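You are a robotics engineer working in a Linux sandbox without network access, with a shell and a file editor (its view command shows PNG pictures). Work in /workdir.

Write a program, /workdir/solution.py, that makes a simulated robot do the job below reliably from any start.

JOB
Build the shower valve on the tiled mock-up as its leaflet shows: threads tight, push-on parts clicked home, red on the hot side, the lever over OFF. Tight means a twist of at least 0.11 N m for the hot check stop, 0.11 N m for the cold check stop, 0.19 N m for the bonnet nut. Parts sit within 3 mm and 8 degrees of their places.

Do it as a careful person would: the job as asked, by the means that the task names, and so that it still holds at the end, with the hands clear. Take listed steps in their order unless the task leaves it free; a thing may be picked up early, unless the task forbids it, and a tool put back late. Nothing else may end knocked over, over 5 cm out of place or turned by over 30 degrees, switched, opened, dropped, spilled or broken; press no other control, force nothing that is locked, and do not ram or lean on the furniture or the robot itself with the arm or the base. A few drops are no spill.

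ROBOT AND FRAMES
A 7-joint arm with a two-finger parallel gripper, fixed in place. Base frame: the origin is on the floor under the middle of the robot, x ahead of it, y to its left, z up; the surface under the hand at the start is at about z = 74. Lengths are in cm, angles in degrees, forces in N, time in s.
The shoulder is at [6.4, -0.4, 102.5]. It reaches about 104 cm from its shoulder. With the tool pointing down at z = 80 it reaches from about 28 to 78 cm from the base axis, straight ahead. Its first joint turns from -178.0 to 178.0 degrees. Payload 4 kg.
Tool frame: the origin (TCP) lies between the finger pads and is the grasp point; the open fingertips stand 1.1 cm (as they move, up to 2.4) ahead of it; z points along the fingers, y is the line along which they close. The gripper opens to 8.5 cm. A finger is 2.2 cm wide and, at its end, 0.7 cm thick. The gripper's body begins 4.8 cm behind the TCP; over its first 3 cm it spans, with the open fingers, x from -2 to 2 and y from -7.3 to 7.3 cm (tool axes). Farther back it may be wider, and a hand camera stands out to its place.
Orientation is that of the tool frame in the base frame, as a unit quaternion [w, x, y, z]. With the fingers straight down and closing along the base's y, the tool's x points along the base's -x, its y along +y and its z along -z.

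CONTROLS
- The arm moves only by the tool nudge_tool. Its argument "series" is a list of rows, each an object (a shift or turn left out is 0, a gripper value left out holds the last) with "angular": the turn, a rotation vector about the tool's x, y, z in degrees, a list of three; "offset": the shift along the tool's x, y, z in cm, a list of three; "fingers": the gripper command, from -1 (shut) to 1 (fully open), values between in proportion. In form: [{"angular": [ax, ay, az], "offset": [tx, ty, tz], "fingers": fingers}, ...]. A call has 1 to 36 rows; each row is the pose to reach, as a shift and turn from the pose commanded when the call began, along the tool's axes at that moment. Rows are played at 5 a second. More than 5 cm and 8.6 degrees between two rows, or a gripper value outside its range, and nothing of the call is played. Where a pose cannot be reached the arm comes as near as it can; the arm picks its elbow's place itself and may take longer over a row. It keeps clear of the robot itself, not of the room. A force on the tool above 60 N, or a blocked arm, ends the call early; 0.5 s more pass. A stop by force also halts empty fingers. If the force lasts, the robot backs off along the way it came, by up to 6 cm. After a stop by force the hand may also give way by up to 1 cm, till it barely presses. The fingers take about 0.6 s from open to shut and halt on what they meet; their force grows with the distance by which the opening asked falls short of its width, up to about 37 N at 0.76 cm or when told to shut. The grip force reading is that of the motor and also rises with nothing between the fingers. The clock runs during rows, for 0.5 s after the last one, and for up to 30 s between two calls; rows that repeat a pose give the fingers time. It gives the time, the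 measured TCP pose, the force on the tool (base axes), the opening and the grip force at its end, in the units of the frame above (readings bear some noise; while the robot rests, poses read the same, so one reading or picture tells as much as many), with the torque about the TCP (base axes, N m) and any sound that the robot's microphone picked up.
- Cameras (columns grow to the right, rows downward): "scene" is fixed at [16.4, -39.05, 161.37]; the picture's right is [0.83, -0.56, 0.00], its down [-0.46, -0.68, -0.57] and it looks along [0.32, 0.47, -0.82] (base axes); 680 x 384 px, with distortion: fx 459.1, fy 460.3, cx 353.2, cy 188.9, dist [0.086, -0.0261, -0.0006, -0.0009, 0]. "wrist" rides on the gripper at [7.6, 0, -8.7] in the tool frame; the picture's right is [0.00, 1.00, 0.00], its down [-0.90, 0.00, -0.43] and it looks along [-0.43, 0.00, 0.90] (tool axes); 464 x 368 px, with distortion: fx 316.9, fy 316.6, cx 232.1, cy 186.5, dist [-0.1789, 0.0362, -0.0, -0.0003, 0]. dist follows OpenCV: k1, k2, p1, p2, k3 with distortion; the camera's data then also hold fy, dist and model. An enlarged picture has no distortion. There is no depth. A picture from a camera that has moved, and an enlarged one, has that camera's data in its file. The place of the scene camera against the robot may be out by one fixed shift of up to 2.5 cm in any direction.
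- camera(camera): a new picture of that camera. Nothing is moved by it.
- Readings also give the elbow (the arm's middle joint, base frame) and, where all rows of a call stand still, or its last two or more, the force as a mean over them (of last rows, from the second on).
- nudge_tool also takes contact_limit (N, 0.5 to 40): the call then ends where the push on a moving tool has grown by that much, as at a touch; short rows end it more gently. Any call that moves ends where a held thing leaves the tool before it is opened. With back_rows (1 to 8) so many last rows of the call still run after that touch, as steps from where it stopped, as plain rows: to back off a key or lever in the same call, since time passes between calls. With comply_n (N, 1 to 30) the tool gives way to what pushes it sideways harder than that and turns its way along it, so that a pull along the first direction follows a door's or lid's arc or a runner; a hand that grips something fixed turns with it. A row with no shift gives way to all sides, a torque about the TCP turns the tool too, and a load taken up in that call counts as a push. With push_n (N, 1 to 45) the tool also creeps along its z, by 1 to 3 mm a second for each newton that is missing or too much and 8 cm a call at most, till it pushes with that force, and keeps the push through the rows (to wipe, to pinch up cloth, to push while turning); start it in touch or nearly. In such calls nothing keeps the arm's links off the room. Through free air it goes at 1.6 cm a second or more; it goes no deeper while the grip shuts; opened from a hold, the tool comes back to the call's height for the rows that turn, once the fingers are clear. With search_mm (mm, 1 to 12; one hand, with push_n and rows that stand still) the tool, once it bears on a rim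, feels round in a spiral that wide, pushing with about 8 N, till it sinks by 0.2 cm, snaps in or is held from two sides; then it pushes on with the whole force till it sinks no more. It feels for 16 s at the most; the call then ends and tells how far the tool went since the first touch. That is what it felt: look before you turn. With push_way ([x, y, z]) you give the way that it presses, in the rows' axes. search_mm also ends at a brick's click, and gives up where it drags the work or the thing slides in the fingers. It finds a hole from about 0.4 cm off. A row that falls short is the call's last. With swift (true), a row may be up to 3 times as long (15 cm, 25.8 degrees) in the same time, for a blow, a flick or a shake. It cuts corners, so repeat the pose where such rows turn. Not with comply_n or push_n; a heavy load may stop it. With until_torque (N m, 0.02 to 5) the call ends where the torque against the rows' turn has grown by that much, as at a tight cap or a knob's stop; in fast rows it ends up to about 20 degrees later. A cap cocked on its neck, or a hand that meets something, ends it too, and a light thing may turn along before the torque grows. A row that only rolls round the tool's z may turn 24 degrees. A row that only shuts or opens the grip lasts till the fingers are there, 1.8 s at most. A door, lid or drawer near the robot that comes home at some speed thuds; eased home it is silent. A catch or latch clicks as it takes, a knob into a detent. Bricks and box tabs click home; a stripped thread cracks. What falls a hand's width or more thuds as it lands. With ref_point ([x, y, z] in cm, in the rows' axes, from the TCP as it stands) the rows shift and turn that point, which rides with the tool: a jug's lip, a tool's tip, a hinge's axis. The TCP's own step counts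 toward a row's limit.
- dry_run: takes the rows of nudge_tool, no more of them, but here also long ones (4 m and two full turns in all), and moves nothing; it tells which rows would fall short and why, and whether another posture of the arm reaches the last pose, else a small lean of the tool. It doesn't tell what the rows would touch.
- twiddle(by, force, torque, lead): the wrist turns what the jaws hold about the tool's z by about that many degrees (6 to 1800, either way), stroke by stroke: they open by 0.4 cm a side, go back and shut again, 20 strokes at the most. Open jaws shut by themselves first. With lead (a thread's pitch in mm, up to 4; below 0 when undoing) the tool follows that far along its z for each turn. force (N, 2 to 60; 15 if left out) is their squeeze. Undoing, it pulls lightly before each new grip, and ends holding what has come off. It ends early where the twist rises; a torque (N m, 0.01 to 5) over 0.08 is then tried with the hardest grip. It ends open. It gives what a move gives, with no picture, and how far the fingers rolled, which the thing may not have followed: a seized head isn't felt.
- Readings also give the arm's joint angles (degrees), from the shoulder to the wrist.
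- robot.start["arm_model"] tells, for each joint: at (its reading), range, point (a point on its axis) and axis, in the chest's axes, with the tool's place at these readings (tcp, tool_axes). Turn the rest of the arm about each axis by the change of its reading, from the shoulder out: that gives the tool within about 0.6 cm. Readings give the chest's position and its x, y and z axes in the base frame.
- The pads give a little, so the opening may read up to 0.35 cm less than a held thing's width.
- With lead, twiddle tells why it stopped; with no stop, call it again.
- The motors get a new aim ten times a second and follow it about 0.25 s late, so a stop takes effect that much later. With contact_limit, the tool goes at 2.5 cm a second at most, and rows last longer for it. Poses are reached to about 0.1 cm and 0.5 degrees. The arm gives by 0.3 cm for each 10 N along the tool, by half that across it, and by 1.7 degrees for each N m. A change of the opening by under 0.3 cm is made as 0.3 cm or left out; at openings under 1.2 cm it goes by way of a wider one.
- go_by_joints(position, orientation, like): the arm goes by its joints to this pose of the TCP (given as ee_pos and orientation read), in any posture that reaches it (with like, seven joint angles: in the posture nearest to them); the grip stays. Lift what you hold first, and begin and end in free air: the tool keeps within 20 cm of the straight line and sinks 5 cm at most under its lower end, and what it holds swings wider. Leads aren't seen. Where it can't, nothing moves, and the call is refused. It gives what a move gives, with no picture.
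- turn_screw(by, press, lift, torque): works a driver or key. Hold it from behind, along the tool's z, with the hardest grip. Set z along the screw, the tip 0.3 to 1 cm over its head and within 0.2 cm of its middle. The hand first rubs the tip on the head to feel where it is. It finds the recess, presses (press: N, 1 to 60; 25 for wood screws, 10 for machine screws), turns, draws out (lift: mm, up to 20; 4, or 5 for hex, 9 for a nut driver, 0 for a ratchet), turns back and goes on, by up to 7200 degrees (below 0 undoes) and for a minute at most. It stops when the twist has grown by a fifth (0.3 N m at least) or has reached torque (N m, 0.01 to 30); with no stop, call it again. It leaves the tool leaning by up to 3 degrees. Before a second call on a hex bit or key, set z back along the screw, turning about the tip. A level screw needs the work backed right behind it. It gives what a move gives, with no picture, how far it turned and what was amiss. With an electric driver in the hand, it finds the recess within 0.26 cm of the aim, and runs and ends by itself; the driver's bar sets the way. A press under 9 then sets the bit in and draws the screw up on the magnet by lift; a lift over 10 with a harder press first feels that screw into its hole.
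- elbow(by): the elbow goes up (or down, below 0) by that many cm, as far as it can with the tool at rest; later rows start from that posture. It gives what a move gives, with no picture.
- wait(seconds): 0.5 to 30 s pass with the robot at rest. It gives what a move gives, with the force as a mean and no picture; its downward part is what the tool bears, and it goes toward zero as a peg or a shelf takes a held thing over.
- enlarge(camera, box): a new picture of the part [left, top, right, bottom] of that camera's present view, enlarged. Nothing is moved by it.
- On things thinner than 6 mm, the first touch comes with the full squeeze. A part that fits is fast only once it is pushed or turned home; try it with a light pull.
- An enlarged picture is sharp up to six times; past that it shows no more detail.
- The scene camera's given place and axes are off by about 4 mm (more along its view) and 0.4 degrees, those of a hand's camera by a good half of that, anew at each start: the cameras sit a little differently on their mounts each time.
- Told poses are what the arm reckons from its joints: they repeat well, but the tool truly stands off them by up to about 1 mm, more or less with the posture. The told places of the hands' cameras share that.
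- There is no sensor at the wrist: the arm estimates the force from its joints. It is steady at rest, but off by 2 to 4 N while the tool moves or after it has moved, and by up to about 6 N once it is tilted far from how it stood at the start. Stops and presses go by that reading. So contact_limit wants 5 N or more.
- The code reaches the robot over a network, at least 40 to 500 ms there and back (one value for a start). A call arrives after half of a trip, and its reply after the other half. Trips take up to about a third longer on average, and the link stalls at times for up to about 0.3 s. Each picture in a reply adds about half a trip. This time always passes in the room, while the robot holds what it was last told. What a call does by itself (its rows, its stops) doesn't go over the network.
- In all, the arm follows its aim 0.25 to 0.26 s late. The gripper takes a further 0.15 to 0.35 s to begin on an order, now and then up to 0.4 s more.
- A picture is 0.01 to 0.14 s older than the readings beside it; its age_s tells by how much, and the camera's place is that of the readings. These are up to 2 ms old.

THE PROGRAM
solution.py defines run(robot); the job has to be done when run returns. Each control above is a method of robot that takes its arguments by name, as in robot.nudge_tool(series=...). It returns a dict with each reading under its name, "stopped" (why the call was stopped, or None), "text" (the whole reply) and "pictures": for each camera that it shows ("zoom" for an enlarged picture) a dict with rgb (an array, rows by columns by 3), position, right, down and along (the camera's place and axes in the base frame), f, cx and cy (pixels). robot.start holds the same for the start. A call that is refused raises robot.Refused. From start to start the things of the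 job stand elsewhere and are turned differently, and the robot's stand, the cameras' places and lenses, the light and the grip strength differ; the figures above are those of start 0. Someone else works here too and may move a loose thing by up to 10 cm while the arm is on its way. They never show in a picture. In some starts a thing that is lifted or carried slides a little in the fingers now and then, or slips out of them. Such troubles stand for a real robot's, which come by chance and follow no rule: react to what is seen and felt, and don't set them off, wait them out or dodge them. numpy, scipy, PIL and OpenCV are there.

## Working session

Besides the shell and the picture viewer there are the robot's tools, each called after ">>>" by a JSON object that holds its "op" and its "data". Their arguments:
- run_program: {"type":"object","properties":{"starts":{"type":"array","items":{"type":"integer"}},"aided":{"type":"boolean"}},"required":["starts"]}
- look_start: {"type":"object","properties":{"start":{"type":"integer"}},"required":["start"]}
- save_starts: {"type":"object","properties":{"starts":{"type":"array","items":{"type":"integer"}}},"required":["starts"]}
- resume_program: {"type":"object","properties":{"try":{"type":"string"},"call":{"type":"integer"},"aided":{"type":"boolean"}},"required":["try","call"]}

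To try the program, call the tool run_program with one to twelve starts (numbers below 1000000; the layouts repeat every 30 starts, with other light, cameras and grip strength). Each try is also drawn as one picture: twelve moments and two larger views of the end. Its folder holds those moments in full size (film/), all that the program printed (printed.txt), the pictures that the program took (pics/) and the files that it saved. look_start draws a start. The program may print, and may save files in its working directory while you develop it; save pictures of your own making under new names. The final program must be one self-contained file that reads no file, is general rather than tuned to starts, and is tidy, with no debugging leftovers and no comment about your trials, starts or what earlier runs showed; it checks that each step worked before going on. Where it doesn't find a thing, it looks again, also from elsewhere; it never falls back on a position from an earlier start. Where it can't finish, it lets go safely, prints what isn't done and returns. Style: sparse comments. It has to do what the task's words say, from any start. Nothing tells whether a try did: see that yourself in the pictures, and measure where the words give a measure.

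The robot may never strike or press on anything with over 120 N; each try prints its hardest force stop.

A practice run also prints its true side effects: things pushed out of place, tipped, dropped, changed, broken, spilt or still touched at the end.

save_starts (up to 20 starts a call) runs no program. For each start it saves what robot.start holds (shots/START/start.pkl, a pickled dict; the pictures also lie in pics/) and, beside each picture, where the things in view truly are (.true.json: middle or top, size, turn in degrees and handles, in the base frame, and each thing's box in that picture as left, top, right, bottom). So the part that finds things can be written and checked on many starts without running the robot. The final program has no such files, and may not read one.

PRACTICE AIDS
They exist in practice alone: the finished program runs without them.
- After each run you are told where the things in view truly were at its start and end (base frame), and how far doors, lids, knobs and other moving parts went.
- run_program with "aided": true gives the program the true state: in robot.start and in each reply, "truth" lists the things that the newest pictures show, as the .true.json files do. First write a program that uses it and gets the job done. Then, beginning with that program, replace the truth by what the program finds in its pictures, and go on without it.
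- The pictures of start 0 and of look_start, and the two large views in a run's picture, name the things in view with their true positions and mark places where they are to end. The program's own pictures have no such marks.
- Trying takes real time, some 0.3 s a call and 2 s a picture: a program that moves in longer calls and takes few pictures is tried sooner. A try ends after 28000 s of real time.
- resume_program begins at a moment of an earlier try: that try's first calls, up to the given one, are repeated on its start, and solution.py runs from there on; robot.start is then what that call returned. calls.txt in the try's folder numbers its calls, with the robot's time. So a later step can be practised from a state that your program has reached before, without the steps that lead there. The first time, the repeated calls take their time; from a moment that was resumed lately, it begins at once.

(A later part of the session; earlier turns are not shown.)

```bash
cd /workdir && for s in 46 35 30; do echo "--- $s"; grep "^[#*]" runs/024_start$s/trace.txt | awk '/forced drop index cap/{f=1} f' | grep -v "soundness" | grep -vE "^\* (first|sight)" | sed 's/others \[.*\] |/|/' | cut -c1-200 | head -16; done
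```

```text
--- 46
# DBG forced drop index cap 9 of 20 [60.  15.5 87.9]
# index cap: forced drop
* inspect index cap 0.71/22.2 at [62.04 14.87 74.76] tip 180 yaw 0 | true ([62.1, 14.9, 74.7], -132.0, 180)
* hover index cap 0.72/34.0 at [62.05 14.86 74.76] tip 180 yaw 0 | true ([62.1, 14.9, 74.7], -132.0, 180)
* inspect index cap 0.68/20.6 at [60.22  4.83 74.78] tip 179 yaw -85 | true ([60.2, 4.9, 74.7], -67.0, 180)
* hover index cap 0.68/31.9 at [60.22  4.83 74.78] tip 179 yaw -85 | true ([60.2, 4.9, 74.7], -67.0, 180)
* inspect index cap 0.68/21.0 at [61.01  4.96 74.79] tip 179 yaw -47 | true ([60.2, 4.9, 74.7], -67.0, 180)
* hover index cap 0.67/30.9 at [61.01  4.96 74.79] tip 179 yaw -47 | true ([60.2, 4.9, 74.7], -67.0, 180)
* inspect index cap 0.66/19.6 at [61.    4.92 74.81] tip 179 yaw -93 | true ([61.0, 5.0, 74.7], -57.0, 180)
* hover index cap 0.65/29.4 at [61.    4.92 74.81] tip 179 yaw -93 | true ([61.0, 5.0, 74.7], -57.0, 180)
* inspect index cap 0.69/21.1 at [60.93  4.85 74.77] tip 179 yaw -18 | true ([61.0, 4.9, 74.7], -51.0, 180)
* hover index cap 0.67/31.0 at [60.93  4.84 74.77] tip 179 yaw -18 | true ([61.0, 4.9, 74.7], -51.0, 180)
* inspect index cap 0.67/20.3 at [61.15  4.9  74.82] tip 179 yaw 8 | true ([61.2, 5.0, 74.7], -47.0, 180)
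* hover index cap 0.68/31.5 at [61.15  4.9  74.82] tip 179 yaw 8 | true ([61.2, 5.0, 74.7], -47.0, 180)
* inspect index cap 0.66/20.1 at [61.    4.88 74.84] tip 179 yaw -75 | true ([61.0, 5.0, 74.7], -42.0, 180)
* hover index cap 0.66/30.5 at [61.    4.89 74.84] tip 179 yaw -75 | true ([61.0, 5.0, 74.7], -42.0, 180)
--- 35
# DBG forced drop index cap 13 of 26 [ 63.3 -11.9  85.7]
# index cap: forced drop
* inspect index cap 0.59/16.6 at [ 62.39 -17.89  74.76] tip 180 yaw 0 | true ([62.4, -17.8, 74.7], 79.0, 180)
* hover index cap 0.63/28.3 at [ 62.4  -17.85  74.76] tip 180 yaw 0 | true ([62.4, -17.8, 74.7], 79.0, 180)
* inspect index cap 0.75/23.9 at [ 57.04 -23.12  74.8 ] tip 179 yaw 7 | true ([57.1, -23.1, 74.7], 70.0, 180)
* hover index cap 0.74/36.1 at [ 57.05 -23.12  74.8 ] tip 179 yaw 7 | true ([57.1, -23.1, 74.7], 70.0, 180)
* inspect index cap 0.77/24.9 at [ 57.07 -23.1   74.82] tip 178 yaw 31 | true ([57.1, -23.1, 74.7], 70.0, 180)
* hover index cap 0.69/32.8 at [ 57.08 -23.1   74.82] tip 178 yaw 31 | true ([57.1, -23.1, 74.7], 70.0, 180)
* inspect index cap 0.72/22.6 at [ 57.02 -23.    74.82] tip 179 yaw -63 | true ([57.0, -23.0, 74.7], 52.0, 180)
* hover index cap 0.73/35.0 at [ 57.02 -22.99  74.82] tip 179 yaw -63 | true ([57.0, -23.0, 74.7], 52.0, 180)
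* inspect index cap 0.59/16.8 at [ 56.98 -23.1   74.76] tip 180 yaw 0 | true ([57.0, -23.1, 74.7], 57.0, 180)
* hover index cap 0.61/26.9 at [ 56.98 -23.09  74.76] tip 180 yaw 0 | true ([57.0, -23.1, 74.7], 57.0, 180)
* inspect index cap 0.76/24.7 at [ 56.89 -23.09  74.81] tip 179 yaw -2 | true ([57.0, -23.1, 74.7], 57.0, 180)
* hover index cap 0.73/35.5 at [ 56.9  -23.09  74.81] tip 179 yaw -2 | true ([57.0, -23.1, 74.7], 57.0, 180)
* inspect index cap 0.70/21.6 at [ 57.05 -23.06  74.76] tip 180 yaw 0 | true ([57.0, -23.0, 74.7], 54.0, 180)
* hover index cap 0.71/33.9 at [ 57.04 -23.06  74.76] tip 180 yaw 0 | true ([57.0, -23.0, 74.7], 54.0, 180)
--- 30
# DBG forced drop index cap 11 of 22 [73.7 -1.6 85.7]
# index cap: forced drop
* inspect index cap 0.47/11.2 at [75.66  5.58 74.76] tip 180 yaw 0 | true ([75.8, 5.5, 74.7], -150.0, 180)
* hover index cap 0.41/13.2 at [75.67  5.56 74.76] tip 180 yaw 0 | true ([75.8, 5.5, 74.7], -150.0, 180)
* inspect index cap 0.66/20.1 at [ 60.98 -14.99  74.83] tip 179 yaw -122 | true ([61.0, -15.1, 74.7], -165.0, 180)
* hover index cap 0.67/30.9 at [ 60.99 -14.99  74.83] tip 179 yaw -122 | true ([61.0, -15.1, 74.7], -165.0, 180)
* inspect index cap 0.68/20.8 at [ 60.98 -14.94  74.84] tip 178 yaw -129 | true ([61.0, -15.0, 74.7], -165.0, 180)
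* hover index cap 0.68/31.9 at [ 60.98 -14.93  74.84] tip 178 yaw -129 | true ([61.0, -15.0, 74.7], -165.0, 180)
* inspect index cap 0.68/20.9 at [ 60.9  -14.94  74.83] tip 179 yaw -121 | true ([60.9, -15.1, 74.7], -165.0, 180)
* hover index cap 0.68/31.7 at [ 60.9  -14.96  74.83] tip 179 yaw -121 | true ([60.9, -15.1, 74.7], -165.0, 180)
* inspect index cap 0.67/20.6 at [ 60.92 -15.01  74.76] tip 180 yaw 0 | true ([61.0, -15.1, 74.7], -165.0, 180)
* hover index cap 0.69/32.5 at [ 60.92 -14.99  74.76] tip 180 yaw 0 | true ([61.0, -15.1, 74.7], -165.0, 180)
* inspect index cap 0.67/20.2 at [ 60.92 -14.91  74.83] tip 178 yaw -102 | true ([61.0, -15.0, 74.7], -165.0, 180)
* hover index cap 0.66/30.4 at [ 60.92 -14.91  74.83] tip 178 yaw -102 | true ([61.0, -15.0, 74.7], -165.0, 180)
* inspect index cap 0.68/20.7 at [ 60.98 -14.96  74.82] tip 179 yaw 68 | true ([61.0, -15.0, 74.7], -165.0, 180)
* hover index cap 0.66/30.6 at [ 60.98 -14.97  74.82] tip 179 yaw 68 | true ([61.0, -15.0, 74.7], -165.0, 180)
```

```bash
cd /workdir && T() { grep "^[#*]" runs/024_start$1/trace.txt | awk "/$2/{f=1} f" | grep -v "soundness" | grep -vE "$3" | sed 's/others \[.*\] |/|/' | cut -c1-190 | head -$4; }; echo "--- 33 lever"; T 33 "forced drop lever" '^\* (first|sight)' 16; echo "--- 30 plate"; T 30 "forced drop trim plate" '^XX' 14;  echo "--- 41 hot"; T 41 "forced drop hot" '^XX' 16; echo "--- 43 spline"; T 43 "forced drop handle" '^\* (first|sight)' 16
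```

```text
--- 33 lever
# DBG forced drop lever 14 of 17 [ 44.7 -47.3  91.2]
# lever: forced drop
* inspect lever 0.25/3.2 at [ 45.77 -48.32  90.64] tip 175 yaw 42 | true ([49.8, -27.3, 75.8], 94.0, 180)
* inspect lever 0.59/35.8 at [ 53.13 -27.07  75.8 ] tip 180 yaw -176 | true ([49.8, -27.3, 75.8], 94.0, 180)
* hover lever 0.56/48.2 at [ 53.14 -27.07  75.8 ] tip 180 yaw -175 | true ([49.8, -27.3, 75.8], 94.0, 180)
* inspect lever 0.58/36.2 at [ 59.08 -21.99  75.85] tip 179 yaw 176 | true ([55.7, -21.8, 75.8], 86.0, 180)
* hover lever 0.57/50.1 at [ 59.07 -21.99  75.85] tip 179 yaw 176 | true ([55.7, -21.8, 75.8], 86.0, 180)
* inspect lever 0.55/33.8 at [ 58.85 -22.04  75.81] tip 179 yaw -177 | true ([55.5, -22.3, 75.8], 93.0, 180)
* hover lever 0.55/49.0 at [ 58.84 -22.03  75.81] tip 179 yaw -177 | true ([55.5, -22.3, 75.8], 93.0, 180)
* inspect lever 0.53/31.9 at [ 59.07 -22.    75.78] tip 179 yaw 176 | true ([55.7, -21.8, 75.8], 86.0, 180)
* hover lever 0.54/46.4 at [ 59.02 -21.96  75.78] tip 179 yaw 177 | true ([55.7, -21.8, 75.8], 86.0, 180)
* inspect lever 0.61/38.7 at [ 59.01 -22.    75.85] tip 178 yaw -176 | true ([55.7, -22.3, 75.8], 95.0, 180)
* hover lever 0.59/53.4 at [ 59.01 -22.01  75.85] tip 178 yaw -176 | true ([55.7, -22.3, 75.8], 95.0, 180)
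* inspect lever 0.58/36.6 at [ 59.   -22.02  75.85] tip 179 yaw 177 | true ([55.6, -21.9, 75.8], 87.0, 180)
* hover lever 0.58/50.5 at [ 58.99 -22.02  75.85] tip 179 yaw 177 | true ([55.6, -21.9, 75.8], 87.0, 180)
* inspect lever 0.55/33.0 at [ 58.91 -21.98  75.8 ] tip 180 yaw -176 | true ([55.6, -22.3, 75.8], 95.0, 180)
--- 30 plate
# DBG forced drop trim plate 10 of 14 [49.7 19.6 86.4]
# trim plate: forced drop
* sight trim plate 0.62/72.2 at [48.06 21.37 79.04] tip 25 yaw -47 | true ([48.2, 21.4, 79.1], 40.0, 25)
* first trim plate 0.39/30.8 at [48.08 21.38 78.99] tip 26 yaw -47 | true ([48.2, 21.4, 79.1], 40.0, 25)
* inspect trim plate 0.38/56.0 at [48.06 21.4  79.02] tip 25 yaw -47 | true ([48.2, 21.4, 79.1], 40.0, 25)
* sight trim plate 0.65/70.6 at [48.12 21.36 78.92] tip 26 yaw -46 | true ([48.2, 21.4, 79.1], 40.0, 25)
* sight trim plate 0.31/14.6 at [48.61 20.85 75.65] tip 0 yaw -53 | true ([48.2, 21.4, 79.1], 40.0, 25)
* first trim plate 0.36/26.0 at [48.06 21.4  79.02] tip 25 yaw -48 | true ([48.2, 21.4, 79.1], 40.0, 25)
* inspect trim plate 0.36/50.2 at [48.07 21.4  79.01] tip 25 yaw -47 | true ([48.2, 21.4, 79.1], 40.0, 25)
* sight trim plate 0.18/-4.5 at [60.4   9.61 80.69] tip 53 yaw 176 | true ([48.2, 21.4, 79.1], 40.0, 25)
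* sight trim plate 0.35/24.8 at [48.07 21.41 78.84] tip 26 yaw -46 | true ([48.2, 21.4, 79.1], 40.0, 25)
* sight trim plate 0.65/80.6 at [48.42 21.4  78.77] tip 24 yaw -47 | true ([48.2, 21.4, 79.1], 40.0, 25)
* sight trim plate 0.71/68.8 at [48.08 21.37 78.94] tip 25 yaw -48 | true ([48.2, 21.4, 79.1], 40.0, 25)
* sight trim plate 0.52/36.0 at [105.3  -28.9   81.52] tip 46 yaw -60 | true ([48.2, 21.4, 79.1], 40.0, 25)
--- 41 hot
# DBG forced drop hot check stop 20 of 31 [ 58.3 -14.1  85. ]
# hot check stop: forced drop
* sight hot check stop 0.51/6.4 at [60.04 -1.95 80.81] tip 180 yaw 0 | true ([56.6, -30.1, 75.0], -6.0, 180)
* first hot check stop 0.33/1.8 at [60.9  -1.12 80.86] tip 90 yaw -90 | true ([56.6, -30.1, 75.0], -6.0, 180)
* inspect hot check stop 0.27/1.7 at [60.9  -1.03 80.86] tip 90 yaw 91 | true ([56.6, -30.1, 75.0], -6.0, 180)
* sight hot check stop 0.45/3.8 at [ 59.84 -13.3   80.86] tip 90 yaw -90 | true ([56.6, -30.1, 75.0], -6.0, 180)
* first hot check stop 0.36/2.2 at [ 60.3  -13.35  79.8 ] tip 92 yaw -91 | true ([56.6, -30.1, 75.0], -6.0, 180)
* inspect hot check stop 0.25/1.2 at [ 60.16 -12.4   78.9 ] tip 161 yaw -145 | true ([56.6, -30.1, 75.0], -6.0, 180)
* sight hot check stop 0.32/1.8 at [ 59.78 -13.24  80.81] tip 180 yaw 0 | true ([56.6, -30.1, 75.0], -6.0, 180)
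* sight hot check stop 0.31/1.4 at [59.77 -1.81 80.86] tip 90 yaw 175 | true ([56.6, -30.1, 75.0], -6.0, 180)
* sight hot check stop 0.28/1.4 at [61.1  -6.91 82.01] tip 180 yaw 0 | true ([56.6, -30.1, 75.0], -6.0, 180)
* sight hot check stop 0.26/1.0 at [60.98 -3.95 80.86] tip 90 yaw 176 | true ([56.6, -30.1, 75.0], -6.0, 180)
* sight hot check stop 0.11/-2.5 at [60.39 -6.13 82.06] tip 90 yaw 139 | true ([56.6, -30.1, 75.0], -6.0, 180)
* sight hot check stop 0.28/1.4 at [57.64 -2.63 80.81] tip 180 yaw 0 | true ([56.6, -30.1, 75.0], -6.0, 180)
* sight hot check stop 0.27/0.9 at [ 57.88 -30.83  75.06] tip 90 yaw -19 | true ([56.6, -30.1, 75.0], -6.0, 180)
* sight hot check stop 0.29/1.6 at [52.   18.21 76.9 ] tip 0 yaw 0 | true ([56.6, -30.1, 75.0], -6.0, 180)
--- 43 spline
# DBG forced drop handle spline 12 of 15 [ 50.4 -16.7  82.7]
# handle spline: forced drop
* inspect handle spline 0.60/11.6 at [ 50.87 -15.16  74.9 ] tip 90 yaw -128 | true ([50.8, -15.2, 74.9], 142.0, 90)
* hover handle spline 0.60/17.3 at [ 50.91 -15.21  74.9 ] tip 90 yaw -128 | true ([50.8, -15.2, 74.9], 142.0, 90)
# handle spline: the fingers met something on their way down
* inspect handle spline 0.62/12.2 at [ 50.89 -15.16  74.9 ] tip 90 yaw -128 | true ([50.8, -15.2, 74.9], 142.0, 90)
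* hover handle spline 0.61/17.9 at [ 50.91 -15.19  74.9 ] tip 90 yaw -129 | true ([50.8, -15.2, 74.9], 142.0, 90)
# handle spline: the fingers met something on their way down
* inspect handle spline 0.62/12.0 at [ 50.87 -15.17  74.9 ] tip 90 yaw -128 | true ([50.8, -15.2, 74.9], 142.0, 90)
* inspect handle spline 0.63/12.3 at [ 50.88 -15.17  74.9 ] tip 90 yaw -128 | true ([50.8, -15.2, 74.9], 142.0, 90)
* hover handle spline 0.55/15.0 at [ 50.88 -15.19  74.9 ] tip 90 yaw -128 | true ([50.8, -15.2, 74.9], 142.0, 90)
# handle spline: the fingers met something on their way down
* inspect handle spline 0.61/11.8 at [ 50.87 -15.2   74.9 ] tip 90 yaw -128 | true ([50.8, -15.2, 74.9], 142.0, 90)
* inspect handle spline 0.63/12.4 at [ 50.87 -15.19  74.9 ] tip 90 yaw -128 | true ([50.8, -15.2, 74.9], 142.0, 90)
* inspect handle spline 0.60/1.9 at [59.98 -0.18 82.8 ] tip 0 yaw 0 | true ([50.8, -15.2, 74.9], 142.0, 90)
* hover handle spline 0.60/17.7 at [ 50.86 -15.19  74.9 ] tip 90 yaw -128 | true ([50.8, -15.2, 74.9], 142.0, 90)
```

```bash
cd /workdir && grep -n "arm was blocked; the" -B12 -A3 runs/024_start41/trace.txt | cut -c1-200 | head -22; echo; grep -n "handle spline: the fingers met" -B7 runs/024_start43/trace.txt | cut -c1-170 | head -9; grep "forced drop cold" -A2 runs/024_start30/trace.txt | cut -c1-150;  grep -E "^\* (inspect|sight) cold" runs/024_start30/trace.txt | sed 's/.*| true//' | uniq -c | head; grep -n "view.*hover handle" runs/024_start43/trace.txt
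```

```text
328-* held mixer cartridge 0.31/2.7 d [-0.01  0.03  0.04] w [-0.   0.8  0. ] 0.34/3.7 d [ 1.2   0.03 -1.85] w [-0.   4.2  0. ] at [60.07 -6.97 86.49] | true ([60.0, -7.0, 86.5], 176.0, 1)
329-  569.0 nudge 3  [59.84, -7.53, 88.3] [75.0, 62.7, -0.3] F [-6.3, -3.4, 16.3] w 0.97 j [-43, 59, -13, 77, -48, 78, 134] 
330-  view 88 held mixer cartridge
331-* held mixer cartridge 0.32/3.0 d [0.06 0.02 0.08] w [0.  2.4 0. ] 0.40/5.2 d [ 0.55  0.01 -0.43] w [0.  4.3 0. ] at [60.04 -6.97 87.42] | true ([60.2, -6.0, 85.5], 176.0, 4)
332-  573.2 nudge 12  [45.27, -2.94, 80.15] [17.7, -16.1, 36.7] F [-2.9, -2.3, 0.8] w 0.99 j [-9, 55, 16, 83, -28, 83, 60] 
333-  576.1 nudge 11  [43.35, -10.17, 80.25] [-19.2, -22.4, -32.4] F [-3.9, -0.2, -0.2] w 0.99 j [26, 60, 48, 89, -13, 74, -5] 
334-  578.6 elbow 0 {'by': 30} [43.27, -10.12, 80.23] [-19.3, -22.4, -32.3] F [-2.8, -1.4, 0.2] w 0.99 j [1, 52, 1, 88, 20, 75, -37] ['out of reach, approached as far as the arm can: row 1']
335-  582.1 nudge 14  [58.24, -8.34, 87.02] [-76.8, 58.8, -4.1] F [-32.1, -13.4, 10.1] w 1.56 j [42, 56, 35, 95, 40, 51, -122] 
336-  583.8 elbow 0 {'by': 30} [58.39, -8.3, 87.03] [-76.6, 59.1, -4.1] F [-32.5, -13.3, 12.8] w 1.63 j [28, 52, 13, 94, 57, 63, -134] ['out of reach, approached as far as the arm can: row 1']
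337-  view 89 held mixer cartridge
338-* held mixer cartridge 0.05/-5.2 d [-0.21 -0.12 -0.23] w [-0.   0.4 -0. ] 0.13/-2.3 d [-0.72 -0.03  1.52] w [-0.   8.4 -0. ] at [58.45 -8.4  86.75] | true ([57.9, -9.3, 84.7], 5.0, 32)
339-  586.3 nudge 4  [59.44, -7.19, 87.58] [-75.9, 58.6, -1.8] F [-33.6, -14.9, 18.7] w 2.32 j [29, 51, 12, 93, 57, 63, -135] 
340:  587.9 nudge 2  [58.48, -7.82, 87.62] [-76.9, 59.4, -3.8] F [-22.7, -4.0, 6.4] w 1.63 j [29, 51, 13, 94, 56, 64, -134] ['stops so far: 1', 'stopped in row 2: the arm was blocked; the commanded po
341:# mixer cartridge: stopped in row 2: the arm was blocked; the commanded pose is now the measured one
342-  589.4 nudge 4  [59.25, -7.27, 91.57] [-76.4, 58.9, -0.7] F [-2.5, 0.9, 1.3] w 0.97 j [29, 46, 12, 94, 57, 65, -133] ['stops so far: 1']
343-  593.9 nudge 19  [67.01, 18.09, 81.16] [-44.9, 58.1, -0.1] F [-2.6, -3.2, 11.5] w 0.99 j [45, 62, 8, 81, 67, 58, -135] ['stops so far: 1']
344-  view 90 held mixer cartridge

686-* hover handle spline 0.60/17.3 at [ 50.91 -15.21  74.9 ] tip 90 yaw -128 others [(8,0.72,0,-120),(7,0.7,0,-120)] | true ([50.8, -15.2, 74.9], 142.0, 90)
687-  1194.6 nudge 2  [49.07, -15.38, 79.87] [232.9, -24.1, -1.8] F [-18.8, 5.1, 11.9] w 2.76 j [-46, 42, -16, 106, -24, 36, -73] 
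688-  1195.6 nudge 2  [49.16, -15.43, 79.8] [232.8, -24.6, -2.0] F [-32.7, 5.1, 17.8] w 2.96 j [-46, 42, -16, 106, -24, 37, -73] 
689-  1196.6 nudge 2  [49.16, -15.43, 79.81] [232.5, -24.1, -2.0] F [-36.5, 1.7, 18.3] w 2.96 j [-46, 42, -15, 106, -24, 37, -74] 
690-  1197.8 nudge 7 {'contact_limit': 7} [49.0, -15.36, 79.83] [233.2, -24.4, -3.1] F [-4.2, 0.4, 3.4] w 2.55 j [-46, 42, -15, 105, -24, 38, -73] ["stopped in row 3: the
691-  1199.0 nudge 7 {'contact_limit': 7} [49.01, -15.4, 79.37] [233.0, -24.0, -2.8] F [-3.5, -0.9, -0.1] w 2.55 j [-46, 43, -14, 105, -24, 37, -73] ["stopped in row 3: t
692-  1200.2 nudge 6 {'contact_limit': 7} [49.0, -15.43, 79.37] [233.2, -24.1, -3.0] F [-0.8, -1.4, 0.1] w 2.52 j [-46, 43, -14, 105, -24, 38, -73] ["stopped in row 2: th
693:# handle spline: the fingers met something on their way down
--
# DBG forced drop cold check stop 4 of 10 [48.7  3.3 84.2]
# cold check stop: forced drop
  303.1 nudge 4  [48.64, 3.33, 88.18] [38.2, -0.3, -0.0] F [-0.5, -0.5, -0.3] w 3.29 j [-12, 30, -23, 103, 15, 50, 20] 
      1  ([44.5, 4.1, 75.0], -56.0, 0)
     31  ([-44.4, -62.6, 1.1], 144.0, 90)
652:  view 105 hover handle spline
685:  view 113 hover handle spline
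705:  view 116 hover handle spline
819:  view 158 hover handle spline
1003:  view 231 hover handle spline
```

```bash
cd /workdir; ls; ls src dev; wc -l src/*.py; cat build.sh
```

```text
__pycache__
build.sh
dev
mont.py
pics
runs
shots
solution.py
src
start0
dev:
c1.py
c2.py
c3.py
data.py
dbg.py
drop.py
e1.py
e2.py
e3.py
e4.py
e5.py
e6.py
e7.py
ed.py
f2.py
fitdims.py
g1.py
g2.py
g3.py
g4.py
g5.py
g6.py
g7.py
g8.py
g9.py
h1.py
h2.py
h3.py
h4.py
h5.py
h6.py
h7.py
k1.py
lib0.py
off.py
old.py
p1.py
p2.py
p3.py
p4.py
r1.py
r2.py
show.sh
sv.py
t1.py
t2.py
t3.py
t4.py
tr.py
v1.py
v10.py
v11.py
v12.py
v2.py
v3.py
v4.py
v5.py
v6.py
v7.py
v8.py
v9.py
x_told.pkl
x_tool.pkl

src:
a_geom.py
b_parts.py
c_view.py
cc_find.py
d_arm.py
e_site.py
f_job.py
  127 src/a_geom.py
  248 src/b_parts.py
  167 src/c_view.py
  248 src/cc_find.py
  259 src/d_arm.py
  238 src/e_site.py
  465 src/f_job.py
 1752 total
#!/bin/bash
cd /workdir; cat src/*.py dev/dbg.py "$@" > solution.py
```

```bash
cd /workdir; cat src/a_geom.py src/b_parts.py
```

```text
"""Builds the shower valve on the tiled mock-up. Lengths in cm, angles in degrees."""
import functools
import itertools
import math
from dataclasses import dataclass, replace

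import cv2
import numpy as np
from scipy import ndimage
from scipy.optimize import least_squares
from scipy.spatial.transform import Rotation
from scipy.stats import qmc

UP = np.array([0.0, 0.0, 1.0])
BENCH = 74.0
TILE = BENCH + 5.8
TILE_HALF, SLOT_U, SLOT_V, STUD_V, LABEL_V = 11.0, 3.2, 7.2, 5.5, 9.3
LEAFLET_HALF, LEAFLET_RUN, LEAFLET_RISE = 21.0, 18.6, 26.5
LENS = np.array([7.56, 0.0, -8.75])
LENS_AXES = np.array([[0, 1, 0], [-0.9026, 0, -0.4305], [-0.4305, 0, 0.9026]]).T
LENS_TILT = 25.5


class Trouble(Exception):
    """A step did not work; it may be tried again."""


class Dropped(Trouble):
    """The held part left the fingers."""


class GiveUp(Exception):
    """The job cannot go on."""


# ---------------------------------------------------------------- geometry

def unit(v):
    v = np.asarray(v, float)
    return v / np.maximum(np.linalg.norm(v, axis=-1, keepdims=True), 1e-9)


def wrap(angle):
    return (angle + 180.0) % 360.0 - 180.0


def heading(angle):
    return np.array([math.cos(math.radians(angle)), math.sin(math.radians(angle)), 0.0])


def bearing(v):
    return math.degrees(math.atan2(v[1], v[0]))


def turn(axis, angle):
    return cv2.Rodrigues(np.asarray(axis, float) * math.radians(angle))[0]


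def rotvec(R):
    return Rotation.from_matrix(R).as_rotvec(degrees=True)


def at_height(p, z):
    return np.array([p[0], p[1], z], float)


def hand_axes(yaw, tilt=0.0, bank=0.0):
    """Fingers down; the camera stands toward yaw, the fingers lean that way by tilt and the jaws slope by bank."""
    return np.column_stack([heading(yaw), heading(yaw - 90), -UP]) @ turn([1, 0, 0], bank) @ turn([0, 1, 0], tilt)


def hand_angles(R):
    yaw = bearing(R[:, 1]) + 90
    return yaw, math.degrees(math.atan2(R[:, 2] @ heading(yaw), R[:, 0] @ heading(yaw))), -math.degrees(math.asin(R[2, 1]))


def fingertip(width):
    """How far the fingertips stand ahead of the TCP at this opening."""
    return 1.1 + 0.925 * (math.sqrt(5.715 ** 2 - (width / 2 - 0.49) ** 2) - 4.304)


def angle_about(axis, a, b):
    return math.degrees(math.atan2(np.cross(a, b) @ axis, a @ b))


class Reach:
    """The arm's postures with the elbow straight up."""

    def __init__(self, start):
        model = start["arm_model"]
        points = np.array(model["point"]) @ np.array(start["chest axes"]) + start["chest position"]
        self.shoulder = at_height(points[0], points[1][2])
        self.upper, self.fore = np.linalg.norm(points[3] - points[1]), np.linalg.norm(points[5] - points[3])
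        self.hand = np.linalg.norm(np.subtract(model["tcp"], model["point"][5]))
        self.longest = self.upper + self.fore - 0.8

    def azimuth(self, p):
        return bearing(p - self.shoulder)

    def radius(self, p):
        return math.hypot(*(p - self.shoulder)[:2])

    def joints(self, p, R):
        wrist = p - R[:, 2] * self.hand - self.shoulder
        span = min(max(np.linalg.norm(wrist), 15), self.upper + self.fore - 0.01)
        elbow = math.acos((span ** 2 - self.upper ** 2 - self.fore ** 2) / (2 * self.upper * self.fore))
        lift = math.atan2(math.hypot(*wrist[:2]), wrist[2]) - math.asin(self.fore * math.sin(elbow) / span)
        out, side = heading(bearing(wrist)), heading(bearing(wrist) + 90)
        forearm = math.sin(lift + elbow) * out + math.cos(lift + elbow) * UP
        hinge = unit(np.cross(forearm, R[:, 2]))
        return np.array([bearing(wrist), math.degrees(lift), 0, math.degrees(elbow),
                         angle_about(-forearm, side, hinge), angle_about(hinge, forearm, R[:, 2]),
                         angle_about(-R[:, 2], hinge, -R[:, 1])])

    def pose(self, q):
        side = heading(q[0] + 90)
        upper, fore = turn(side, q[1]) @ UP, turn(side, q[1] + q[3]) @ UP
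        hinge = turn(-fore, q[4]) @ side
        z = turn(hinge, q[5]) @ fore
        y = turn(-z, q[6]) @ -hinge
        return self.shoulder + self.upper * upper + self.fore * fore + self.hand * z, np.column_stack([np.cross(y, z), y, z])

    def room(self, p, R):
        """About how many degrees are left in the most strained joint; below 0 the pose is out of reach."""
        q = self.joints(p, R)
        spare = self.longest - np.linalg.norm(p - R[:, 2] * self.hand - self.shoulder)
        return min(4 * spare, 2 * q[1] - 10, 138 - q[3], 100 - abs(q[4]), 112 - q[5], q[5] - 12, 168 - abs(q[6]))


# ---------------------------------------------------------------- the parts

class Lathe:
    """A turned body. Its profile runs round its section, outside up, in rows of radius, height and the paint from there on."""

    def __init__(self, profile, p=(0, 0, 0), R=np.eye(3)):
        self.p, self.R = np.array(p, float), R
        self.corners = np.array([row[:2] for row in profile], float)
        self.paints = [row[2] if len(row) > 2 else None for row in profile]
        self.runs = np.roll(self.corners, -1, axis=0) - self.corners
        self.normals = unit(self.runs[:, ::-1] * [1, -1])
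        section = np.zeros((500, 1000), np.uint8)
        outlines = [np.int32((self.corners * (side, 1) * 50 + (500, 10)).round()) for side in (1, -1)]
        for outline in outlines:
            cv2.fillPoly(section, [outline], 1)
        self.section = cv2.erode(section, np.ones((5, 5)))[:, 500:] > 0

    def round(self, rh, angles):
        r, h = np.moveaxis(np.asarray(rh), -1, 0)
        return np.stack(np.broadcast_arrays(r * np.cos(angles), r * np.sin(angles), h), -1) @ self.R.T

    def edges(self, eye):
        """Points on the rims that face the eye and on the outline seen from it, each with its piece of the edge."""
        rows, local = [], (eye - self.p) @ self.R
        for i, corner in enumerate(self.corners):
            if corner[0] > 0:
                angles = np.linspace(0, 2 * np.pi, int(16 + 10 * corner[0] ** 0.7), endpoint=False)
                points = self.round(corner, angles) + self.p
                facing = [(self.round(n, angles) * unit(eye - points)).sum(1) for n in self.normals[[i - 1, i]]]
                pieces = self.round((corner[0] * angles[1], 0), angles + np.pi / 2)
                rows.append(np.hstack([points, pieces])[np.max(facing, axis=0) > 0.04])
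        for corner, run, normal in zip(self.corners, self.runs, self.normals):
            lean = (normal @ corner - normal[1] * local[2]) / max(normal[0] * math.hypot(*local[:2]), 1e-6)
            if run[1] > 0.4 and abs(lean) < 0.95:
                for angle in math.atan2(local[1], local[0]) + math.acos(lean) * np.array([1, -1]):
                    shares = np.linspace(0, 1, int(4 + 2.5 * run[1]))[1:-1, None]
                    points = self.round(corner + shares * run, angle) + self.p
                    rows.append(np.hstack([points, np.broadcast_to(self.round(run / len(shares), angle), points.shape)]))
        return np.vstack(rows)

    def patches(self, eye):
        """Points on the painted faces that the eye looks at, each with its paint's number."""
        rows = [np.zeros((0, 4))]
        for corner, run, normal, paint in zip(self.corners, self.runs, self.normals, self.paints):
            length = np.linalg.norm(run)
            if paint and length > 0.22:
                angles = np.linspace(0, 2 * np.pi, 14, endpoint=False)
                for share in np.linspace(0, 1, int(3 + length))[1:-1] ** (2 if corner[0] == -run[0] else 1):
                    points = self.round(corner + share * run, angles) + self.p
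                    facing = (self.round(normal, angles) * unit(eye - points)).sum(1) > 0.4
                    rows.append(np.column_stack([points, np.full(14, list(PAINTS).index(paint))])[facing])
        return np.vstack(rows)

    def skin(self, spacing):
        rings = [corner + share * run for corner, run in zip(self.corners, self.runs)
                 for share in np.arange(0, 1, spacing / np.linalg.norm(run))]
        return np.vstack([self.round(ring, np.linspace(0, 2 * np.pi, int(9 + 6 * ring[0] / spacing))) for ring in rings]) + self.p

    def blocks(self, p, R):
        axis = R @ self.R[:, 2]
        flat = math.hypot(*axis[:2])
        for corner, run in zip(self.corners, self.runs):
            if run[1] > 0.35:
                radius, middle = corner[0] + max(run[0], 0), p + R @ self.p + axis * (corner[1] + run[1] / 2)
                top = middle[2] + abs(axis[2]) * (run[1] / 2 + 0.1) + flat * radius
                rounding = abs(axis[2]) * radius
                yield block(middle, bearing(axis), flat * (run[1] / 2 + 0.2), radius - rounding, rounding, top)

    def holds(self, points):
        local = (points - self.p) @ self.R
        rows, columns = local[..., 2] * 50 + 10.5, np.hypot(local[..., 0], local[..., 1]) * 50 + 0.5
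        return self.section[np.clip(rows, 0, 499).astype(int), np.minimum(columns, 499).astype(int)]


UPRIGHT, LYING, AS_HELD = (0, 0), (90, 0), "as held"


@dataclass(eq=False)
class Kind:
    """A part as built in: z is its axis, x its handle or the way to OFF, and the origin lies under its foot."""
    name: str
    bodies: list
    grips: tuple = ()      # from which height to which the jaws may take it, its width there, and the end they may not pass
    floor: float = 0.0     # the fingertips stay this far over its foot when it is set in
    entry: float = 0.0     # its foot over the tile when it is set in
    home: float = 0.0      # its foot over the tile at the end
    press: tuple = ()      # the opening and the height with which the fingertips bear on it
    torque: float = 0.0    # for threads, in N m
    clicks: bool = False
    side: float = 0.0      # from the valve's middle toward HOT
    rests: tuple = (UPRIGHT, LYING, (180, 0))  # the ways it can lie, as tipped by and spun by; the usual one first

    def __post_init__(self):
        angles = np.linspace(0, 2 * np.pi, 12, endpoint=False)
        self.hull = np.vstack([b.round(c, angles) + b.p for b in self.bodies for c in b.corners if c[0] > 0])
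        self.radius, self.height = self.bodies[0].corners.max(0)
        self.keyed = len(self.bodies) > 1
        self.lying = (90, 90) if self.keyed else LYING
        self.span = 2 * np.linalg.norm(self.hull - UP * self.height / 2, axis=1).max()
        self.skin = np.vstack([body.skin(min(self.span / 12, 0.8)) for body in self.bodies])

    def resting(self, rest, middle, yaw, level):
        """The part in one of its rests on a level top."""
        R = turn(UP, yaw) @ turn([0, 1, 0], rest[0]) @ turn(UP, rest[1])
        return Part(self, at_height(middle - R[:, 2] * self.height / 2, level - (self.hull @ R[2]).min()), R)


@dataclass(eq=False)
class Part:
    kind: Kind
    p: np.ndarray
    R: np.ndarray
    score: float = 0.0     # how well it agreed with the pictures, up to 1
    evidence: float = 0.0  # the same, summed along its edges
    views: tuple = ()      # the close looks that it was fitted to

    @property
    def axis(self):
        return self.R[:, 2]

    @property
    def middle(self):
        return self.p + self.axis * self.kind.height / 2

    @property
    def hull(self):
        return self.kind.hull @ self.R.T + self.p

    @property
    def skin(self):
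        return self.kind.skin @ self.R.T + self.p

    @property
    def slanted(self):
        return abs(self.axis[2]) < 0.995

    @property
    def leans(self):
        """Whether it lies in none of its rests."""
        return all(abs(math.cos(math.radians(tip)) - self.axis[2]) > 1e-6 for tip, _ in self.kind.rests)

    def shifted(self, move, spin):
        R = turn(spin, 1) @ self.R
        return Part(self.kind, self.middle + move - R[:, 2] * self.kind.height / 2, R)

    def squared_to(self, R):
        """A round part spun about its axis so that its y lies along the jaws and its x points away from the hand."""
        if self.kind.keyed:
            return self
        x = R[:, 2] if abs(R[:, 1] @ self.axis) > 0.9 else unit(np.cross(R[:, 1], self.axis))
        x = x if x @ R[:, 2] > -1e-6 else -x
        return Part(self.kind, self.p, np.column_stack([x, np.cross(self.axis, x), self.axis]))

    def out_of(self, p, R):
        """From the axes of a frame to those that the frame is given in."""
        return replace(self, p=p + R @ self.p, R=R @ self.R)

    def into(self, p, R):
        return self.out_of(-p @ R, R.T)

    def blocks(self, first=0):
        return [row for body in self.kind.bodies[first:] for row in body.blocks(self.p, self.R)]

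    def hides(self, points, eye):
        local, steps = (points - self.p) @ self.R, np.arange(0.07, min(self.kind.span + 1, 10), 0.12)
        rays = local[:, None] + steps[:, None] * unit((eye - self.p) @ self.R - local)[:, None]
        return np.any([body.holds(rays).any(1) for body in self.kind.bodies], axis=0)

    def seen_from(self, eye, others=()):
        """Edge points, their pieces of edge, painted points and their paints, less those that it or the others hide."""
        def clear(rows):
            rows = np.vstack(rows)
            points = rows[:, :3] @ self.R.T + self.p
            free = ~np.any([part.hides(points, eye) for part in (self, *others)], axis=0)
            return points[free], rows[free, 3:]

        bodies, local = self.kind.bodies, (eye - self.p) @ self.R
        edges, pieces = clear([body.edges(local) for body in bodies])
        patches, paints = clear([body.patches(local) for body in bodies])
        return edges, pieces @ self.R.T, patches, paints[:, 0].astype(int)


def check_stop(name, paint, side):
    body = Lathe([(0, 0.9), (0.62, 0.9), (0.62, 0, "brass"), (1.05, 0, "brass"), (1.05, 1.07, paint), (1.06, 1.89, paint),
                  (0.98, 2.01, paint), (0, 2.01)])
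    return Kind(name, [body], grips=[(0.6, 1.9, 2.1, 0)], floor=0.5, entry=-0.1, home=-0.6, press=(0, 2.0),
                torque=0.18, side=side)


def dot(paint, y):
    return Lathe([(1.0, 0, paint), (0, 0)], (0, y, 1.95))


# Against the tile, in logarithms: red over green, green over blue, green; then how far each may be off.
PAINTS = {"red": (1.32, 0.19, -0.95, 0.4, 0.3, 0.8), "blue": (-0.26, -0.53, -0.45, 0.3, 0.35, 0.8),
          "orange": (0.88, 0.8, -0.55, 0.2, 0.4, 0.8), "brass": (0.54, 0.92, -0.5, 0.18, 0.4, 0.8),
          "white": (0.22, 0.06, 0.28, 0.13, 0.13, 0.36), "black": (0.25, 0.05, -1.15, 0.22, 0.22, 0.6),
          "chrome": (0.25, 0.15, -0.2, 0.4, 0.4, 1.2)}
VALVE = Kind("valve body", [Lathe([(0, 0), (2.6, 0), (2.6, 1.8), (2.1, 1.8), (2.1, 3.2), (1.8, 3.2), (1.8, 0.2), (0, 0.2)])],
             home=-2.0)
HOT_STOP = check_stop("hot check stop", "red", STUD_V)
COLD_STOP = check_stop("cold check stop", "blue", -STUD_V)
CARTRIDGE = Kind(
    "mixer cartridge",
    [Lathe([(0, 0, "white"), (1.57, 0, "white"), (1.75, 0.2, "white"), (1.75, 0.73, "black"), (1.75, 0.88, "white"),
            (1.75, 1.93, "black"), (1.75, 2.08, "white"), (1.75, 4.44, "white"), (0.47, 4.5, "brass"),
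            (0.45, 8.46, "brass"), (0, 8.46)])],
    grips=[(2.6, 4.4, 3.5, 0), (5.0, 7.2, 0.9, -1)], floor=1.6, entry=0.1, home=-1.8, press=(1.7, 4.5), clicks=True,
    rests=(LYING, UPRIGHT))
NUT = Kind(
    "bonnet nut",
    [Lathe([(2.17, 0), (2.34, 0, "brass"), (2.34, 2.68, "brass"), (1.18, 2.68), (1.18, 2.38, "brass"), (2.17, 2.38)])],
    grips=[(0.6, 2.6, 4.65, 0)], floor=0.6, entry=0.85, home=0.4, press=(2.8, 2.7), torque=0.3)
RING = Kind(
    "scald limit ring",
    [Lathe([(0.54, 0.15), (0.69, 0, "orange"), (1.05, 0, "orange"), (1.05, 1.6, "orange"), (0.69, 1.6), (0.54, 1.45)])],
    grips=[(0.2, 1.5, 2.1, 0)], floor=0.6, entry=2.7, home=2.7, press=(1.3, 1.6), rests=(UPRIGHT, LYING))
SLEEVE = Kind(
    "chrome sleeve",
    [Lathe([(2.42, 0), (2.62, 0, "chrome"), (2.62, 4.7), (2.44, 5.0, "chrome"), (1.19, 5.0), (1.19, 4.7), (2.42, 4.7)])],
    grips=[(2.2, 4.8, 5.2, 0), (0.2, 2.8, 5.2, 0)], floor=2.0, entry=-0.2, home=-0.2, press=(3.0, 5.0))
PLATE = Kind(
    "trim plate",
    [Lathe([(2.69, 1.4), (7.0, 1.4), (8.2, 0), (8.5, 0), (8.5, 0.8), (6.92, 1.92), (2.93, 1.92), (2.93, 3.3), (2.69, 3.3)]),
     dot("red", -5.0), dot("blue", 5.0)],
    grips=[(2.1, 3.25, 5.85, -1)], floor=2.2, entry=0.0, home=0.0, press=(7.0, 2.0), rests=(UPRIGHT,))
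SPLINE = Kind(
    "handle spline",
    [Lathe([(0, 1.6), (0.52, 1.6), (0.52, 0.13), (0.65, 0, "black"), (0.9, 0, "black"), (0.9, 2.05, "black"),
            (0.75, 2.2, "black"), (0, 2.2)])],
    grips=[(0.3, 2.05, 1.8, 0)], floor=0.1, entry=5.2, home=5.1, press=(0, 2.2), clicks=True,
    rests=(LYING, UPRIGHT, (180, 0)))
LEVER = Kind(
    "lever",
    [Lathe([(0.95, 2.2), (0.95, 0, "chrome"), (1.99, 0, "chrome"), (1.99, 3.25), (1.79, 3.6, "chrome"), (0.75, 3.6),
            (0.62, 3.45), (0.62, 2.2)]),
     Lathe([(0, 0), (0.62, 0, "chrome"), (0.62, 6.45), (0, 6.45)], (2.0, 0, 2.8), turn([0, 1, 0], 90))],
    grips=[(0.8, 3.2, 4.0, 0), (0.2, 1.9, 4.0, 1)], floor=0.8, entry=5.15, home=5.0, press=(1.6, 3.6), clicks=True,
    rests=(UPRIGHT, (180, 0), (90, 80), (90, -80)))
CAP = Kind(
    "index cap",
    [Lathe([(0, 0, "white"), (0.52, 0, "white"), (0.56, 0.68, "white"), (0.98, 0.68), (1.1, 0.8, "white"), (1.1, 1.39),
            (0.98, 1.51, "white"), (0, 1.51)])],
    grips=[(0.7, 1.4, 2.2, 0)], floor=0.8, entry=8.15, home=8.0, press=(0, 1.5), clicks=True,
    rests=(UPRIGHT, (180, 0), (51, 0), LYING))
STEPS = [HOT_STOP, COLD_STOP, CARTRIDGE, NUT, RING, SLEEVE, PLATE, SPLINE, LEVER, CAP]
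```

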